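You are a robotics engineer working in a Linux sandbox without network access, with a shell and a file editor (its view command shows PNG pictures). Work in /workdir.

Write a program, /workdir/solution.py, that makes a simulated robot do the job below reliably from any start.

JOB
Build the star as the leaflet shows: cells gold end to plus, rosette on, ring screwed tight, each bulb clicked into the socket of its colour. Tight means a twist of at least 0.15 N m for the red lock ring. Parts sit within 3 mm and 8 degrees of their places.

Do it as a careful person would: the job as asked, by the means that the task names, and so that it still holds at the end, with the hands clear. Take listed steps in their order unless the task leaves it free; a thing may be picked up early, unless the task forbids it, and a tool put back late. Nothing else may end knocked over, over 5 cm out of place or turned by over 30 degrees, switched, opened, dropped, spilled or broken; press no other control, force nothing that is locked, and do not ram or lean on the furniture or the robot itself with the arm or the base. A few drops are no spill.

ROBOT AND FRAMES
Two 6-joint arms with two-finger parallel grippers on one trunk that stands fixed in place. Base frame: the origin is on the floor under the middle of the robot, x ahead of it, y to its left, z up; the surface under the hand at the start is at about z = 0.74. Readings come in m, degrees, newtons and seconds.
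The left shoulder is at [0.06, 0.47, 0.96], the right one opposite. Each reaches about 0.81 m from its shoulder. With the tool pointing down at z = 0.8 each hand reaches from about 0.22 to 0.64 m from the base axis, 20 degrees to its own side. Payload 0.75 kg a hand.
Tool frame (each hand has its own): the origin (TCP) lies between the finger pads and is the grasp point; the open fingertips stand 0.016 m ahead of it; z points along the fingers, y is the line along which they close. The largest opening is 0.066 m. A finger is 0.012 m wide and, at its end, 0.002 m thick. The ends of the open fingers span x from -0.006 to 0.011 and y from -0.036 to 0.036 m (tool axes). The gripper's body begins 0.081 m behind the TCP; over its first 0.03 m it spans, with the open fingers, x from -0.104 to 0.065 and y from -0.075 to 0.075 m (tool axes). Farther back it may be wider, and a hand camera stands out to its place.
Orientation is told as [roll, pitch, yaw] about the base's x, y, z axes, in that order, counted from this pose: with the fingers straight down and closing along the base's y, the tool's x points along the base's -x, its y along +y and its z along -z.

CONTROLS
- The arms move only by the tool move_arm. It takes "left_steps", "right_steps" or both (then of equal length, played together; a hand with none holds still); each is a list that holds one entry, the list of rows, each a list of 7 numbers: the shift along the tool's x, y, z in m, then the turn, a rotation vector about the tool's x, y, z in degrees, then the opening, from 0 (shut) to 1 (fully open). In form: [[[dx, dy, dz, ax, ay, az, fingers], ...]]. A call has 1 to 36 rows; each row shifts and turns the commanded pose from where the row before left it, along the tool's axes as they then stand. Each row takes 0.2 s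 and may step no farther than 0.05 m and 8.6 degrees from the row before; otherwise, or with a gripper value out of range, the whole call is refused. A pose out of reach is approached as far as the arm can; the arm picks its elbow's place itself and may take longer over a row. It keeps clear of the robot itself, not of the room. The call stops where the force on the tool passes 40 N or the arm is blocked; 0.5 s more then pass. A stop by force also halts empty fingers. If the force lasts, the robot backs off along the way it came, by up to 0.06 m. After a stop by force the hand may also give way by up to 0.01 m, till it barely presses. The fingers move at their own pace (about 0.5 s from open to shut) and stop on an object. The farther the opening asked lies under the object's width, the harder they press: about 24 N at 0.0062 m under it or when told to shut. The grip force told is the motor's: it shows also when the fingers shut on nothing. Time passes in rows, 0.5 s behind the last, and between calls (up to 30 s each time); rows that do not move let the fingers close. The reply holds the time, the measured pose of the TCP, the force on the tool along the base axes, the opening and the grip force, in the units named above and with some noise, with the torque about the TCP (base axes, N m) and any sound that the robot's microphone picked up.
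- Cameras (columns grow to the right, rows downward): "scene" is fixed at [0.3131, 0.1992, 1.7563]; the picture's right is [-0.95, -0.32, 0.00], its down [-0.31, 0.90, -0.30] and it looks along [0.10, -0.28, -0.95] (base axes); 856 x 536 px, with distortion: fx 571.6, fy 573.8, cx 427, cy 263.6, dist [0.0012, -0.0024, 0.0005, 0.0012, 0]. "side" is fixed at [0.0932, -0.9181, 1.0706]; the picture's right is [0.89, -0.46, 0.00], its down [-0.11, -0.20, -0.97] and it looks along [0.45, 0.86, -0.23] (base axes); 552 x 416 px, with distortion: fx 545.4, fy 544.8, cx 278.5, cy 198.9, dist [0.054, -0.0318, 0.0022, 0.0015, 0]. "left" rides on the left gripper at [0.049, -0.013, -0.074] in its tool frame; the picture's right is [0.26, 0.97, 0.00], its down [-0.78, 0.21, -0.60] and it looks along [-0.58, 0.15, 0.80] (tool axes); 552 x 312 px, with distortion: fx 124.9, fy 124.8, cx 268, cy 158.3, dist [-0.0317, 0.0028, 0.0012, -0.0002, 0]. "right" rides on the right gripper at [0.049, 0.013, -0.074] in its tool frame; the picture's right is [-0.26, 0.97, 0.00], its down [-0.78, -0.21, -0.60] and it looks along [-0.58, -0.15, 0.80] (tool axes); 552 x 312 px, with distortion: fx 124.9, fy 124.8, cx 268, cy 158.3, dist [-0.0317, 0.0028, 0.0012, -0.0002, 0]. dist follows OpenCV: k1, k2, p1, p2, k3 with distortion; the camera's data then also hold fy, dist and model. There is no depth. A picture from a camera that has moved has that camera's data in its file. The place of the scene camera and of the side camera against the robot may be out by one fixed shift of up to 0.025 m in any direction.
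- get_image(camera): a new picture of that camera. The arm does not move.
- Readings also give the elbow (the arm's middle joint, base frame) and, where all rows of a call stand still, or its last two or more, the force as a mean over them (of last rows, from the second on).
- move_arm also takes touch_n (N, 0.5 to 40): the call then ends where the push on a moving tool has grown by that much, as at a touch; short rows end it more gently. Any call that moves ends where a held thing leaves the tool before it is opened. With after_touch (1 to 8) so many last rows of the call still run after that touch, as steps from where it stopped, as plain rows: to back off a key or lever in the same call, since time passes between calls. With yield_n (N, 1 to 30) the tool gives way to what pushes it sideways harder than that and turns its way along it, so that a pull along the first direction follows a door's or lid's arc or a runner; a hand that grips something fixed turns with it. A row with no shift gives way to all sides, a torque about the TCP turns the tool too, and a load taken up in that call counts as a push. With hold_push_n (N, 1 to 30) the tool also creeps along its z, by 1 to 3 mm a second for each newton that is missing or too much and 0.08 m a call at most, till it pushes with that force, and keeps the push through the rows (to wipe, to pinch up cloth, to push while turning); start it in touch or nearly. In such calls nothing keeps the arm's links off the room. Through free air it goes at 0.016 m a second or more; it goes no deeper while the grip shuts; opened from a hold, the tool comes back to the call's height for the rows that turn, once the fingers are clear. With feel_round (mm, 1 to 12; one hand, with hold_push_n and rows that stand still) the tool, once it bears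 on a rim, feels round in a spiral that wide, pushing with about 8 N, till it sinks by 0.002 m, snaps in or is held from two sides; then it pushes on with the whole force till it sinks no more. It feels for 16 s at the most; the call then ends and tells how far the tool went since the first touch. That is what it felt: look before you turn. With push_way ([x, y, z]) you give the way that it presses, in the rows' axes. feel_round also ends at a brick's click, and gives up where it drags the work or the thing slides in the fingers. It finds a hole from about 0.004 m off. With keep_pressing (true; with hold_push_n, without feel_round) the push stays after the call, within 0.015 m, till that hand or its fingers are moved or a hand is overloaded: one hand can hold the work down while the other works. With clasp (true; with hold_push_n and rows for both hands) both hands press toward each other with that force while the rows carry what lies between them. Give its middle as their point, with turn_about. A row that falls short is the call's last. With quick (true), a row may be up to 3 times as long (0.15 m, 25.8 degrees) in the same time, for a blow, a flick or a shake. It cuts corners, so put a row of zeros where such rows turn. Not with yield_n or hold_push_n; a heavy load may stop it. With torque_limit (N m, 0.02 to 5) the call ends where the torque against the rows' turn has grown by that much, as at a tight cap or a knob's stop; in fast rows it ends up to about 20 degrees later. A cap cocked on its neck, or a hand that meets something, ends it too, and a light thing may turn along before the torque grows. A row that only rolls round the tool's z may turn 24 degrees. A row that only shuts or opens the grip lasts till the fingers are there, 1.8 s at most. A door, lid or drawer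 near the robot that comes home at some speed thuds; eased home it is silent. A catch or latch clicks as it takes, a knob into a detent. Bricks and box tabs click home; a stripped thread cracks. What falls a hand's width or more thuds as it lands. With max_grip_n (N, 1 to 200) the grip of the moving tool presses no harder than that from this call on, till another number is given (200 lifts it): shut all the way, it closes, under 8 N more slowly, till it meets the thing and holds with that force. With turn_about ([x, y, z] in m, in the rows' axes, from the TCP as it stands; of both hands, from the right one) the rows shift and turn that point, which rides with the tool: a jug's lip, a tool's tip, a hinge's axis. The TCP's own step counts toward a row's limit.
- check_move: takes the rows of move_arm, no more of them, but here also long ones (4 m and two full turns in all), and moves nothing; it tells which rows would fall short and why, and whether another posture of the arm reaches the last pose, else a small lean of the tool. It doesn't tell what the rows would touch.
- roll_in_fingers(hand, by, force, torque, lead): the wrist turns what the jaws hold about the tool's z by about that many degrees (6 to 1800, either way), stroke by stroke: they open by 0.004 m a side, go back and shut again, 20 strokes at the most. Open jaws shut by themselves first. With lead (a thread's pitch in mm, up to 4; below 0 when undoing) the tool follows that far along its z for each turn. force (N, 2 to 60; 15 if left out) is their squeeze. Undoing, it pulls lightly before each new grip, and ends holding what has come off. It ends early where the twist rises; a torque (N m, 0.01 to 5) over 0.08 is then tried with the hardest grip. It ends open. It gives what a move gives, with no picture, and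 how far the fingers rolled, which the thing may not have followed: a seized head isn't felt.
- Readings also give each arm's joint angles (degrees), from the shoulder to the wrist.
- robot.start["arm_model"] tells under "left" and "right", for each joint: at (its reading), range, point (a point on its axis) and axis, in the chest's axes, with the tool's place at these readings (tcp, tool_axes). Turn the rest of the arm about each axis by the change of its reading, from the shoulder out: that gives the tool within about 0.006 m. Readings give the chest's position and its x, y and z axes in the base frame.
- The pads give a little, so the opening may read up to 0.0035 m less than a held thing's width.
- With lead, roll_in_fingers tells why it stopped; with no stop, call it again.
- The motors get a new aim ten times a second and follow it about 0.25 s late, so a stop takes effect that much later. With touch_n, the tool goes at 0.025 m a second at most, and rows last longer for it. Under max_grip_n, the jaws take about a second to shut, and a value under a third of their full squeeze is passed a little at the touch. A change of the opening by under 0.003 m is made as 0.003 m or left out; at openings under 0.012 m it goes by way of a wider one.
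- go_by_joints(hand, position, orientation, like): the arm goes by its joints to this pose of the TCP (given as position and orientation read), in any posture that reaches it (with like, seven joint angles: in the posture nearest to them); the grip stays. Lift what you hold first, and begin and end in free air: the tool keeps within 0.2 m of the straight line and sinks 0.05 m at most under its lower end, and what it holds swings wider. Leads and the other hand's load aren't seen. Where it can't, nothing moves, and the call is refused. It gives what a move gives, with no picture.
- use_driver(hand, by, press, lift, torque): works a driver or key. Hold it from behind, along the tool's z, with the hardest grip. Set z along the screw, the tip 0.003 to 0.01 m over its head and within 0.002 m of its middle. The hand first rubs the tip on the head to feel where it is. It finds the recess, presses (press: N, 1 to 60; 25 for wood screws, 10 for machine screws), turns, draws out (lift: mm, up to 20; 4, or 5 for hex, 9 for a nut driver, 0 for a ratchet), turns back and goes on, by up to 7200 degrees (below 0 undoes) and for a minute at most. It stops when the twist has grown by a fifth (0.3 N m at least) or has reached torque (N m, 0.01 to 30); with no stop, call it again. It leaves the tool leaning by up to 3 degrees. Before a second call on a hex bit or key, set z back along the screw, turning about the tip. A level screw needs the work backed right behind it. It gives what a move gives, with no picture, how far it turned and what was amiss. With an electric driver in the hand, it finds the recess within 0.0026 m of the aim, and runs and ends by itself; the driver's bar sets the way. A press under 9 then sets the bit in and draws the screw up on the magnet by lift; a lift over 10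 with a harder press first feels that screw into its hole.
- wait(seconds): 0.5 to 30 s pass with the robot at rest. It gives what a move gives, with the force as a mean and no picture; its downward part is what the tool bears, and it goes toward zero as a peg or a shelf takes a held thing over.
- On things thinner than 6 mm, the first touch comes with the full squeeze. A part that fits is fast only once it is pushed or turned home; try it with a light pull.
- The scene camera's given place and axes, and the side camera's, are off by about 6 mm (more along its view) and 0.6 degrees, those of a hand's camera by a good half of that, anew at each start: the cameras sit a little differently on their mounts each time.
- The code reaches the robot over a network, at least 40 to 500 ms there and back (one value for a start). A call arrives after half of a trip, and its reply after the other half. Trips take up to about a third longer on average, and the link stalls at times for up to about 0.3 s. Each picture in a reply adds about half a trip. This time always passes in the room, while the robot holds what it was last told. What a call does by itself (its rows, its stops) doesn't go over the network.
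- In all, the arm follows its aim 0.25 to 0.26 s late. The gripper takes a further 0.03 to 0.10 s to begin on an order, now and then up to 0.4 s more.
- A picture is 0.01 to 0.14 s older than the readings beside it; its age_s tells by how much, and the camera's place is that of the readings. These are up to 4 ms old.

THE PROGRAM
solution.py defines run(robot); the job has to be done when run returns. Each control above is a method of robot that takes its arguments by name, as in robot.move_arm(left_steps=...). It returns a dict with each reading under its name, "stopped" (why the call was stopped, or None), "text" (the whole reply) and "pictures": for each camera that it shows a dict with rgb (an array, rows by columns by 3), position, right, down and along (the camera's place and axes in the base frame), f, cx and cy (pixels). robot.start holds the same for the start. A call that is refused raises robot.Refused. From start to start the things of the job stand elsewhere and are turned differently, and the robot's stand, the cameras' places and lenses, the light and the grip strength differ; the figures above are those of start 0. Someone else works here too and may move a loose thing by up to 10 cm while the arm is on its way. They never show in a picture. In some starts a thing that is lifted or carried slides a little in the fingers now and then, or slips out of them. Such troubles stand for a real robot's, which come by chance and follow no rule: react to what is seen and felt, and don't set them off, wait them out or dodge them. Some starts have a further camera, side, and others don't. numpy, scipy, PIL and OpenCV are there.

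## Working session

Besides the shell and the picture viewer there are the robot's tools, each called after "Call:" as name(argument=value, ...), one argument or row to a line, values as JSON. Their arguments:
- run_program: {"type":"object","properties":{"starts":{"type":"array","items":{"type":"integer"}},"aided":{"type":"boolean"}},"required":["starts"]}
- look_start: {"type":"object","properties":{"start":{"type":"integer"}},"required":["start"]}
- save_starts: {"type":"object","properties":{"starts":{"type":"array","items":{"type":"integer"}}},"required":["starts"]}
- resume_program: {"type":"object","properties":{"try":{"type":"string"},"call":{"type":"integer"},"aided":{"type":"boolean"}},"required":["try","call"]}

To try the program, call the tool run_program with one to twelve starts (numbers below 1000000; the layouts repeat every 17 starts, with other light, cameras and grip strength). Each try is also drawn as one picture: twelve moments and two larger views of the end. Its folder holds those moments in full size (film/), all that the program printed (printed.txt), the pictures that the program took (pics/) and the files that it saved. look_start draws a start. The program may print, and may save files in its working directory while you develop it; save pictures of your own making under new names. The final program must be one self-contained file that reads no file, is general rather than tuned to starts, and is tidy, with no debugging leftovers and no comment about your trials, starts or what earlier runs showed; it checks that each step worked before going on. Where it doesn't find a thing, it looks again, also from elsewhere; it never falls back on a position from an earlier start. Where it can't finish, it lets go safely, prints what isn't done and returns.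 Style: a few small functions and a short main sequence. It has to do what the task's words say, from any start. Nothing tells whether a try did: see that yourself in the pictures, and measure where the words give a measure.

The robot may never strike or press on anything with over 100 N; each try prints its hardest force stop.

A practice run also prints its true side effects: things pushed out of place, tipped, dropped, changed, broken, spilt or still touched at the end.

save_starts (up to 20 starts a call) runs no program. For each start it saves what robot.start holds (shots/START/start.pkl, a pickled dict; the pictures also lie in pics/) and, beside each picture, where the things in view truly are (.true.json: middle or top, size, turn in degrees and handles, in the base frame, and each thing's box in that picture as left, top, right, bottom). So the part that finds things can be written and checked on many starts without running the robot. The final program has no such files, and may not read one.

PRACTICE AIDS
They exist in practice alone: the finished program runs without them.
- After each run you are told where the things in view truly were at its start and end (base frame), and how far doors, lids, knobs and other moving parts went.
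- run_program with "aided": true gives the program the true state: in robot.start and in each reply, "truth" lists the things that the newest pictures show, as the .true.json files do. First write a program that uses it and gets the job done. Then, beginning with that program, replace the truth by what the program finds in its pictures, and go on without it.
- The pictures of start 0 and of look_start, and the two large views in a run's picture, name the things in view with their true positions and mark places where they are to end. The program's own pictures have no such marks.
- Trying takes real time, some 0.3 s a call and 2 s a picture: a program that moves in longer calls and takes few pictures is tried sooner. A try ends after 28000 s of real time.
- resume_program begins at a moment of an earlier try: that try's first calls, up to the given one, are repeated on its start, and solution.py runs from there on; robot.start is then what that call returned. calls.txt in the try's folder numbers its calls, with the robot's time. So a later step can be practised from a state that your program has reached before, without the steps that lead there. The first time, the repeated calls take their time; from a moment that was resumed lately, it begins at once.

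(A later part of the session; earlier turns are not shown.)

```bash
cd /workdir; ls; wc -l src/*.py
```

```text
cal0.pkl
cal0.py
dev.py
e1.py
e2.py
e3.py
e4.py
e5.py
exlog.py
exparm.py
fing.py
kin.py
lib0.py
pics
runs
shots
solution.py
src
src_old1
start0
t.py
v
vis0.py
  117 src/10_geometry.py
  166 src/20_vision.py
  132 src/30_shapes.py
   74 src/40_finding.py
  256 src/50_arm.py
   47 src/60_planning.py
  792 total
```

```bash
cd /workdir; cat src/10_geometry.py src/20_vision.py
```

```text
"""Build the pepper-light star: cells, rosette, lock ring, white bulb, coloured bulbs.

The arms are first calibrated on pictures of the star frame. Every part is then
measured with a hand camera before it is gripped, in the fingers and in its seat.
Lengths are in metres, angles in degrees, poses are 4 x 4 matrices.
"""
from collections import namedtuple
from itertools import product

import cv2
import numpy as np
from numpy.linalg import inv, norm
from scipy.optimize import least_squares
from scipy.spatial.transform import Rotation

UP = np.array([0.0, 0.0, 1.0])
TABLE = 0.74


class Trouble(Exception):
    """A step did not work out."""


# ---------------------------------------------------------------- geometry

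def shift(x=0.0, y=0.0, z=0.0):
    pose = np.eye(4)
    pose[:3, 3] = x, y, z
    return pose


def turn(axis, angle):
    i, j = {"x": (1, 2), "y": (2, 0), "z": (0, 1)}[axis]
    pose = np.eye(4)
    pose[i, i] = pose[j, j] = np.cos(np.radians(angle))
    pose[j, i] = np.sin(np.radians(angle))
    pose[i, j] = -pose[j, i]
    return pose


def from_step(step):
    """The pose of a shift followed by a rotation vector."""
    pose = shift(*step[:3])
    pose[:3, :3] = cv2.Rodrigues(np.radians(np.asarray(step[3:], float)))[0]
    return pose


def to_step(pose):
    return np.r_[pose[:3, 3], Rotation.from_matrix(pose[:3, :3]).as_rotvec(degrees=True)]


def apply(pose, points):
    return np.asarray(points) @ pose[:3, :3].T + pose[:3, 3]


def wrap(angle):
    return (angle + 180) % 360 - 180


def bearing(vector):
    return np.degrees(np.arctan2(vector[1], vector[0]))


def polar(radius, angle, z=0.0):
    angle = np.radians(angle)
    return np.stack(np.broadcast_arrays(radius * np.cos(angle), radius * np.sin(angle), z), -1)


def angle_between(a, b):
    return np.degrees(np.arccos(np.clip(a @ b / norm(a) / norm(b), -1, 1)))


def gap(a, b):
    """The level distance between two poses."""
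    return norm(a[:2, 3] - b[:2, 3])


def pointing(point, heading, tilt):
    """The tool at a point, its fingers tilted from straight down toward a heading."""
    return shift(*point) @ turn("z", heading) @ turn("y", 180 - tilt)


# -------------------------------------------------------------- kinematics

SHOULDER = {"left": np.array([0.06, 0.47, 0.96]), "right": np.array([0.06, -0.47, 0.96])}
UPPER_ARM, ELBOW_KINK, FOREARM, HAND = 0.30585, 11.227, 0.3, 0.1997
JOINT_LOW = np.array([-170, -95, 22, -168, -100, -168])
JOINT_HIGH = np.array([170, 66, 168, 168, 121, 168])


def forward(side, q):
    elbow = shift(*SHOULDER[side]) @ turn("z", q[0]) @ turn("y", q[1] + ELBOW_KINK) @ shift(z=UPPER_ARM)
    wrist = elbow @ turn("y", q[2] - ELBOW_KINK) @ shift(z=FOREARM)
    return wrist @ turn("z", q[3]) @ turn("y", q[4]) @ turn("z", q[5]) @ shift(z=HAND)


def postures(side, pose):
    """The joint angles that give a tool pose, one set for each way the wrist can bend."""
    wrist = pose[:3, 3] - HAND * pose[:3, 2] - SHOULDER[side]
    span = norm(wrist)
    if not 0.05 < span < UPPER_ARM + FOREARM:
        return []
    bend = np.degrees(np.arccos((span**2 - UPPER_ARM**2 - FOREARM**2) / (2 * UPPER_ARM * FOREARM)))
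    rise = np.degrees(np.arccos((span**2 + UPPER_ARM**2 - FOREARM**2) / (2 * UPPER_ARM * span)))
    arm = [bearing(wrist), angle_between(wrist, UP) - rise - ELBOW_KINK, bend + ELBOW_KINK]
    rest = (turn("z", arm[0]) @ turn("y", arm[1] + arm[2]))[:3, :3].T @ pose[:3, :3]
    roll, pitch, spin = bearing(rest[:, 2]), angle_between(rest[:, 2], UP), bearing(rest[2] * [-1, 1, 1])
    return [np.r_[arm, roll, pitch, spin], np.r_[arm, wrap(roll + 180), -pitch, wrap(spin + 180)]]


def jacobian(side, q, point):
    """The shift of a point in the tool's frame, and the tool's turn, for one degree of each joint."""
    here = forward(side, q)
    moved = [forward(side, q + 0.01 * unit) for unit in np.eye(6)]
    return np.array([np.r_[apply(pose, point) - apply(here, point), to_step(pose @ inv(here))[3:]]
                     for pose in moved]).T / 0.01


# ------------------------------------------------------------------ vision

# Hue from, hue span, saturation from and to, and value from and to, with the star's board as white.
COLOURS = {
    "red": (338, 31, 0.45, 1, 0.25, 9),
    "orange": (10, 24, 0.66, 1, 0.4, 9),
    "yellow": (46, 22, 0.5, 1, 0.35, 9),
    "green": (105, 60, 0.45, 1, 0.3, 9),
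    "blue": (205, 45, 0.4, 1, 0.2, 9),
    "white": (0, 360, 0, 0.17, 0.66, 9),
    "gold": (32, 15, 0.48, 1, 0.3, 9),
    "brass": (34, 24, 0.33, 1, 0.2, 9),
    "dark green": (70, 120, 0.15, 1, 0, 0.5),
    "black": (0, 360, 0, 0.36, 0, 0.36),
    "dark": (0, 360, 0, 1, 0, 0.5),
    "finger": (0, 360, 0, 1, 0, 0.36),
    "table": (8, 24, 0.2, 0.62, 0.2, 0.85),
    "ground": (0, 70, 0.05, 0.7, 0.22, 0.85),
    "any": (0, 360, 0, 1, 0, 9),
}
Edge = namedtuple("Edge", "inside outside points tangents")
Fit = namedtuple("Fit", "pose weights count share")


def within(hsv, bounds):
    start, span, pale, vivid, dim, bright = np.moveaxis(np.asarray(bounds, np.float32), -1, 0)
    return (((hsv[..., 0] - start) % 360 <= span) & (hsv[..., 1] >= pale) & (hsv[..., 1] <= vivid)
            & (hsv[..., 2] >= dim) & (hsv[..., 2] <= bright))


class View:
    """A picture, its colours balanced, with the camera's pose in the base frame."""

    def __init__(self, picture, pose, white):
        self.picture, self.pose = picture, pose
        self.rgb = (picture["rgb"] / white).astype(np.float32)

    def project(self, points):
        """The pixels of points; far off the picture for those that it does not show."""
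        lens, local = self.picture, apply(inv(self.pose), points)
        depth = np.maximum(local[..., 2], 1e-3)
        x, y = local[..., 0] / depth, local[..., 1] / depth
        k1, k2, p1, p2, k3 = lens["dist"]
        r = np.minimum(x * x + y * y, 1.6 * (lens["cx"]**2 + lens["cy"]**2) / lens["f"]**2)
        gain = 1 + r * (k1 + r * (k2 + r * k3))
        u = x * gain + 2 * p1 * x * y + p2 * (r + 2 * x * x)
        v = y * gain + 2 * p2 * x * y + p1 * (r + 2 * y * y)
        pixels = np.stack([lens["f"] * u + lens["cx"], lens["fy"] * v + lens["cy"]], -1)
        return np.where(local[..., 2:] > 0.01, pixels, -1e4)

    def sample(self, pixels):
        pixels = np.clip(pixels, -1e4, 1e4).astype(np.float32)
        return cv2.remap(self.rgb, pixels[..., 0], pixels[..., 1], cv2.INTER_LINEAR)

    def colours(self, points):
        """Hue, saturation and value at a two-dimensional array of points."""
        return cv2.cvtColor(self.sample(self.project(points)), cv2.COLOR_RGB2HSV)


def camera_pose(picture):
    pose = shift(*picture["position"])
    pose[:3, :3] = Rotation.from_matrix(np.c_[picture["right"], picture["down"], picture["along"]]).as_matrix()
    return pose


def find_edges(view, shape, pose, reach):
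    """Search across a shape's outline for the changes of colour that it should show.

    Gives the outline's points, their normals in the picture, the pixels found and which were found.
    """
    edges = shape(apply(inv(pose), view.pose[:3, 3]))
    points, tangents = (np.concatenate([edge[k] for edge in edges]) for k in (2, 3))
    inside, outside = (np.array([[COLOURS[edge[k]]] for edge in edges for _ in edge.points]) for k in (0, 1))
    pixels = view.project(apply(pose, points))
    along = view.project(apply(pose, points + 1e-5 * tangents / norm(tangents, axis=1)[:, None])) - pixels
    normals = along[:, ::-1] * [-1, 1] / (norm(along, axis=1)[:, None] + 1e-12)
    steps = np.arange(-reach - 2, reach + 2.1, 0.5)
    rgb = view.sample(pixels[:, None] + steps[:, None] * normals[:, None])
    hsv = cv2.cvtColor(rgb, cv2.COLOR_RGB2HSV)
    slope = np.pad(norm(rgb[:, 2:] - rgb[:, :-2], axis=2), ((0, 0), (1, 1)))
    own, other, middle = within(hsv, inside), within(hsv, outside), slope[:, 4:-4]
    fitting = (own[:, :-8] | own[:, 1:-7]) & other[:, 8:] & ~own[:, 8:]
    peak = (middle >= slope[:, 3:-5]) & (middle >= slope[:, 5:-3]) & (middle > 0.045)
    score = fitting * peak * np.sqrt(middle) * np.exp(-(steps[4:-4] / reach)**2)
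    near = score.argmax(1)[:, None] + np.arange(2, 7)
    weight = np.take_along_axis(slope, near, 1)
    weight = weight - 0.5 * weight.min(1, keepdims=True) + 1e-9
    offset = (weight * steps[near]).sum(1) / weight.sum(1)
    return points, normals, pixels + offset[:, None] * normals, score.max(1) > 0


def fit(views, shape, guess, spread, reaches=(8, 5, 3, 2)):
    """Move a shape onto its edges in the views; spread tells how far the guess may be off along its axes."""
    pose, probes = guess, np.diag([1e-5] * 3 + [1e-2] * 3)
    for reach in reaches:
        found = [find_edges(view, shape, pose, reach) for view in views]

        def misses(trial):
            return np.concatenate([((view.project(apply(trial, points[hit])) - pixels[hit]) * normals[hit]).sum(1)
                                   for view, (points, normals, pixels, hit) in zip(views, found)])

        for _ in range(4):
            miss = misses(pose)
            slopes = np.array([(misses(pose @ from_step(probe)) - miss) / probe.sum() for probe in probes]).T
            trust = 1 / (1 + (4 * miss / reach)**2) / (0.4 * reach)**2
            weights = slopes.T @ (slopes * trust[:, None])
            hold = 1 / np.square(spread)
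            pull = slopes.T @ (trust * miss) + hold * to_step(inv(guess) @ pose)
            pose = pose @ from_step(-np.linalg.solve(weights + np.diag(hold), pull))
    count = int((np.abs(misses(pose)) < 0.9).sum())
    return Fit(pose, weights, count, count / sum(len(entry[0]) for entry in found))


def rim(inside, outside, radius, z, centre=(0, 0, 0), count=24):
    """A circle about the z axis seen from above; a negative radius makes it the edge of a hole."""
    angles = np.arange(count) * 360 / count
    return Edge(inside, outside, polar(radius, angles, z) + centre, polar(1, angles + 90))


def flanks(inside, outside, profile, eye):
    """The two sides that an eye sees of a body of revolution, given as pairs of height and radius."""
    heights, radii = np.transpose(profile)
    ends = np.linspace(heights[0], heights[-1], int(np.ptp(heights) / 0.003) + 2)
    z = np.tile((ends[1:] + ends[:-1]) / 2, 2)
    radius, slope = np.interp(z, heights, radii), np.tile(np.diff(np.interp(ends, heights, radii)) / np.diff(ends), 2)
    cosine = (radius + slope * (eye[2] - z)) / (norm(eye[:2]) + 1e-9)
    angles = bearing(eye) + np.degrees(np.arccos(np.clip(cosine, -1, 1))) * np.repeat([1, -1], len(z) // 2)
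    points, shown = polar(radius, angles, z), np.abs(cosine) < 1
    return Edge(inside, outside, points[shown], np.cross(polar(1, angles, -slope), points - eye)[shown])


def arc(inside, outside, z, radius, eye, way, end=False):
    """The part of a circle round a body that an eye sees; the inside colour lies that way along z."""
    far = end and (eye[2] - z) * way < 0
    angles = bearing(eye) + 180 * far + np.linspace(-1, 1, int(radius / 0.0015) + 2) * (45 if radius < 0.015 else 80)
    return Edge(inside, outside, polar(radius, angles, z), polar(-way if far else way, angles + 90))


MAP_CORNER, MAP_SIZE = np.array([0.17, -0.72]), np.array([0.66, 1.44])
TABLE_TINT = np.array([0.59, 0.45, 0.355])


def map_points(z, step):
    """A level grid over the table; rows go along x and columns along y."""
    x, y = (MAP_CORNER[k] + step * np.arange(round(MAP_SIZE[k] / step)) for k in (0, 1))
    return np.stack(np.broadcast_arrays(x[:, None], y, z), -1)


def white_of(picture, pose, cast):
    """The colour of white in a picture: its level from the table, its cast from the star's board if in view."""
    raw = View(picture, pose, 1.0)
    rgb = raw.sample(raw.project(map_points(TABLE, 0.005)[14:-14, 34:-34])).reshape(1, -1, 3)
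    hsv = cv2.cvtColor(rgb, cv2.COLOR_RGB2HSV)
    wood = within(hsv, (0, 45, 0.2, 0.7, 45, 255))
    if wood.sum() < 50:
        return 220 * (np.ones(3) if cast is None else cast)
    white = np.median(rgb[wood], 0) / TABLE_TINT
    if cast is not None:
        white = white[0] * cast
    board = within(cv2.cvtColor((rgb / white).astype(np.float32), cv2.COLOR_RGB2HSV), COLOURS["white"])
    board &= rgb.max(2) < 252
    if cast is None and board.sum() > 300:
        white = white[0] * np.median(rgb[board] / rgb[board][:, :1], 0)
    return white
```

```bash
cd /workdir; cat src/30_shapes.py src/40_finding.py
```

```text
# ------------------------------------------------------------------ shapes

BOARD, SOCKET_TOP, SHOULDER_TOP, POST_TOP = 0.012, 0.026, 0.034, 0.0614
SOCKET_ANGLE = {"orange": 18, "red": 90, "yellow": 162, "green": 234, "blue": 306}
SOCKETS = {colour: polar(0.113, angle) for colour, angle in SOCKET_ANGLE.items()}
STAR_CORNERS = polar(np.tile([0.1665, 0.0787], 5), 18 + 36 * np.arange(10), BOARD)
BULB_FOOT, BULB_COLLAR = -0.033, -0.0216
GLASS = [(-0.0108, 0.0083), (-0.0075, 0.0102), (-0.0035, 0.0113), (0.001, 0.0115), (0.0055, 0.0112),
         (0.01, 0.01), (0.015, 0.0084), (0.02, 0.0063), (0.0245, 0.0037), (0.027, 0.001)]


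def star_shape(eye):
    """The frame has its origin on the table under the post, and its plus marks toward x."""
    edges = []
    for k, (a, b) in enumerate(zip(STAR_CORNERS, np.roll(STAR_CORNERS, -1, 0))):
        parts = np.linspace(0.05, 0.8, 12) if k % 2 else np.linspace(0.2, 0.95, 12)
        edges.append(Edge("white", "ground", a + parts[:, None] * (b - a), np.tile(b - a, (12, 1))))
    for colour, centre in SOCKETS.items():
        edges += [rim(colour, "white", 0.01645, BOARD + 0.0011, centre),
                  rim(colour, "dark", -0.0058, SOCKET_TOP, centre, 12)]
    return edges + [flanks("dark green", "white", [(0.016, 0.0168), (0.032, 0.0168)], eye),
                    rim("dark green", "white", 0.0168, BOARD),
                    rim("white", "dark", -0.0059, POST_TOP, count=12)]


# Edges of a finger that its camera sees, in mm, with y counted from the tip's inner face.
FINGER_EDGES = np.array([[[-2.9, 0.4, 12.8], [-22.8, 5.6, -45.0]], [[3.0, 0.0, 17.0], [-2.6, 0.1, 14.6]],
                         [[16.4, 17.5, -22.9], [8.6, 3.3, 13.9]], [[13.5, 5.5, -46.3], [17.5, 6.0, -50.6]],
                         [[20.3, 7.3, -53.3], [16.9, 7.6, -55.2]], [[-18.1, 7.2, -59.6], [-18.1, 7.2, -66.4]]])


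def finger_shape(opening):
    edges = []
    for side, (ends, count) in product((1, -1), zip(FINGER_EDGES, (14, 3, 12, 4, 3, 4))):
        a, b = (ends / 1000 + [0, opening / 2, 0]) * [1, side, 1]
        edges.append(Edge("finger", "any", np.linspace(a, b, count), np.tile(side * (b - a), (count, 1))))
    return lambda eye: edges


def revolve(profile, centre=(0, 0, 0), step=0.0014):
    """Points all over a body of revolution and its top."""
    corners = np.r_[profile, [[profile[-1][0], 0]]]
    line = np.concatenate([np.linspace(a, b, int(norm(b - a) / step) + 2) for a, b in zip(corners, corners[1:])])
    return centre + np.concatenate([polar(radius, np.arange(0, 360, np.degrees(step / (radius + step))), z)
                                    for z, radius in line])


def block(xs, ys, zs, step):
    """Points all over the faces of a box."""
    points = np.stack(np.meshgrid(*[np.linspace(a, b, int((b - a) / step) + 2) for a, b in (xs, ys, zs)]), -1)
    points = points.reshape(-1, 3)
    return points[((points == points.min(0)) | (points == points.max(0))).any(1)]


def star_points():
    flat = block((-0.17, 0.17), (-0.17, 0.17), (BOARD, BOARD), 0.0014)
    outline = STAR_CORNERS[:, :2].astype(np.float32)
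    board = flat[[cv2.pointPolygonTest(outline, (x, y), False) > 0 for x, y, _ in flat.tolist()]]
    clips = [block(sorted([0.016 * end, 0.03 * end]), (y - 0.01, y + 0.01), (0.026, 0.026), 0.0014)
             for end, y in product((1, -1), (0.04, -0.04))]
    return np.concatenate([board, *clips, revolve([(SHOULDER_TOP, 0.0168)]), revolve([(POST_TOP, 0.013)])]
                          + [revolve([(0.014, 0.0165), (0.014, 0.011), (SOCKET_TOP, 0.011)], centre)
                             for centre in SOCKETS.values()])


def finger_points():
    """The outside of the finger at +y, with y counted from its tip's inner face."""
    points = []
    for back in np.r_[0:0.03:0.003, 0.03:0.1:0.007]:
        wide = min(back, 0.07)
        points.append(block((-0.002 - 0.33 * wide, 0.008 + 0.25 * wide), (0.09 * wide, 0.0025 + 0.39 * back),
                            (0.016 - back,) * 2, 0.005 + back / 5))
    return np.unique(np.concatenate(points), axis=0)


STAR_POINTS, FINGER_POINTS = star_points(), finger_points()
# The rail, the hand camera, the block opposite it and the wrist.
HAND_POINTS = np.concatenate([block((-0.035, 0.035), (-0.075, 0.075), (-0.12, -0.081), 0.016),
                              block((0.035, 0.064), (-0.028, 0.028), (-0.1, -0.071), 0.014),
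                              block((-0.104, -0.035), (-0.03, 0.03), (-0.14, -0.092), 0.016),
                              block((-0.045, 0.045), (-0.04, 0.04), (-0.23, -0.12), 0.022)])


class Part:
    """A body of revolution about z: bands of one colour each, as pairs of height and radius.

    Its rests are the poses, above the table's origin, in which it may be found.
    """

    def __init__(self, name, bands, rests, bore=0.0):
        self.name, self.bands, self.rests, self.bore = name, bands, rests, bore
        self.profile = np.concatenate([profile for _, profile in bands])
        self.points = revolve(self.profile)
        self.pose = None

    def shape(self, eye):
        (first, _), (last, _) = self.bands[0], self.bands[-1]
        edges = [flanks(colour, "any", profile, eye) for colour, profile in self.bands]
        edges += [arc(above, below, *profile[0], eye, 1)
                  for (below, _), (above, profile) in zip(self.bands, self.bands[1:])]
        edges += [arc(first, "any", *self.profile[0], eye, 1, True), arc(last, "any", *self.profile[-1], eye, -1, True)]
        if self.bore:
            edges.append(rim(last, "any", -self.bore, self.profile[-1, 0]))
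        elif angle_between(eye, UP) < 25:
            edges = [edges[len(self.bands) - 1], rim(last, "any", *self.profile[self.profile[:, 1].argmax(), ::-1])]
        if self.profile[0, 1] > 0.03:
            edges = [rim(first, "any", *self.profile[0, ::-1], count=60), edges[-1]]
        return edges


def lying(height, dip=0):
    return shift(z=TABLE + height) @ turn("y", 90 + dip)


def make_cell():
    return Part("cell", [("black", [(-0.025, 0.007), (0.0085, 0.007)]), ("gold", [(0.0085, 0.007), (0.0245, 0.007)])],
                [lying(0.007)])


def make_rosette():
    return Part("rosette", [("gold", [(0.004, 0.061), (0.005, 0.0223), (0.013, 0.0223)])], [shift(z=TABLE)], 0.0127)


def make_ring():
    return Part("ring", [("red", [(0, 0.0202), (0.013, 0.0202)])], [shift(z=TABLE)], 0.0128)


def make_bulb(colour):
    bands = [("brass", [(BULB_FOOT, 0.0047), (-0.031, 0.0052), (BULB_COLLAR, 0.0052)]),
             ("dark green", [(BULB_COLLAR, 0.0085), (GLASS[0][0], 0.0085)]), (colour, GLASS)]
    return Part(f"{colour} bulb", bands, [lying(0.0115, 5), shift(z=TABLE + 0.04)])

# ----------------------------------------------------------------- finding

LEVEL = (0.01, 0.01, 0.003, 0.6, 0.6, 4)


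def find_star(view, spread=LEVEL):
    """Match the white outline all over the table, then turn it by the colours of the sockets."""
    step, half = 0.004, 46
    white = within(view.colours(map_points(TABLE + BOARD, step)), COLOURS["white"]).astype(np.float32)
    matches = []
    for yaw in range(0, 72, 6):
        corners = apply(turn("z", yaw), STAR_CORNERS)[:, 1::-1] / step + half
        body = cv2.fillPoly(np.zeros((2 * half + 1,) * 2, np.float32), [np.round(corners).astype(np.int32)], 1)
        mask = 2.5 * body - 1.5 * cv2.dilate(body, np.ones((13, 13)))
        match = cv2.filter2D(white, -1, mask, borderType=cv2.BORDER_CONSTANT) / body.sum()
        place = MAP_CORNER + step * np.array(np.unravel_index(match.argmax(), match.shape))
        matches.append((match.max(), yaw, *place))
    score, yaw, x, y = max(matches)
    poses = [shift(x, y, TABLE) @ turn("z", yaw + 72 * k) for k in range(5)]
    disc = polar(np.array([[0.008], [0.013]]), np.arange(0, 360, 30), BOARD)
    guess = max(poses, key=lambda pose: sum(within(view.colours(apply(pose, disc + centre)), COLOURS[colour]).sum()
                                            for colour, centre in SOCKETS.items()))
    found = fit([view], star_shape, guess, spread)
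    return found if score > 0.2 and found.count > 70 else None



def is_lying(pose):
    return abs(pose[2, 2]) < 0.7


def slack(pose, level=0.008, height=0.0005, dip=0.2):
    """How far a part on the table may be from a guess, along and about its own axes."""
    return (height, level, level, 10, dip, 0.01) if is_lying(pose) else (level, level, height, dip, dip, 0.01)


def stencils(part, pose, step):
    """For each colour of a part seen from above: where it should be, less where it should not, and its weight."""
    half = int((np.abs(part.profile).max() + 0.008) / step)
    x, y = np.mgrid[-half:half + 1, -half:half + 1] * step
    if is_lying(pose):
        along, across = x * pose[0, 2] + y * pose[1, 2], np.abs(x * pose[1, 2] - y * pose[0, 2])
        areas = [(colour, across < np.interp(along, *np.transpose(profile), 0, 0)) for colour, profile in part.bands]
    else:
        areas = [(part.bands[-1][0], (np.hypot(x, y) >= part.bore) & (np.hypot(x, y) < part.profile[:, 1].max()))]
    body = np.any([area for _, area in areas], 0).astype(np.uint8)
    around = cv2.dilate(body, np.ones((7, 7))) > cv2.dilate(body, np.ones((3, 3)))
    for colour, area in areas:
        beside = around & (cv2.dilate(area.astype(np.uint8), np.ones((7, 7))) > 0)
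        yield colour, (area / area.sum() - beside / beside.sum()).astype(np.float32), area.sum() / body.sum()


def spot(view, part, taken=(), near=None, step=0.002):
    """Search the table, or the part of it near a point, for a part; taken lists points and radii to leave out."""
    guesses = []
    for rest in part.rests:
        points = map_points(rest[2, 3] + part.profile[-1, 0] * bool(part.bore), step)
        if near is not None:
            x, y = np.clip(((near[:2] - MAP_CORNER) / step).astype(int), 0, np.array(points.shape[:2]) - 1)
            points = points[max(x - 95, 0):x + 95, max(y - 95, 0):y + 95]
        hsv, free = view.colours(points), points[..., 0] < 0.8
        for point, radius in taken:
            free &= norm(points[..., :2] - point[:2], axis=2) > radius
        masks = {colour: within(hsv, COLOURS[colour]).astype(np.float32) for colour, _ in part.bands}
        matches = []
        for yaw in range(0, 360, 15 if is_lying(rest) else 360):
            pose = turn("z", yaw) @ rest
            match = free * np.prod([np.maximum(cv2.filter2D(masks[colour], -1, stencil), 0.03)**weight
                                    for colour, stencil, weight in stencils(part, pose, step)], 0)
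            matches.append((match.max(), shift(*points.reshape(-1, 3)[match.argmax(), :2]) @ pose))
        guesses.append(max(matches, key=lambda entry: entry[0]))
    fits = [(score, fit([view], part.shape, guess, slack(guess))) for score, guess in guesses if score > 0.4]
    return max((found for score, found in fits if found.share > 0.4), key=lambda found: found.share, default=None)
```

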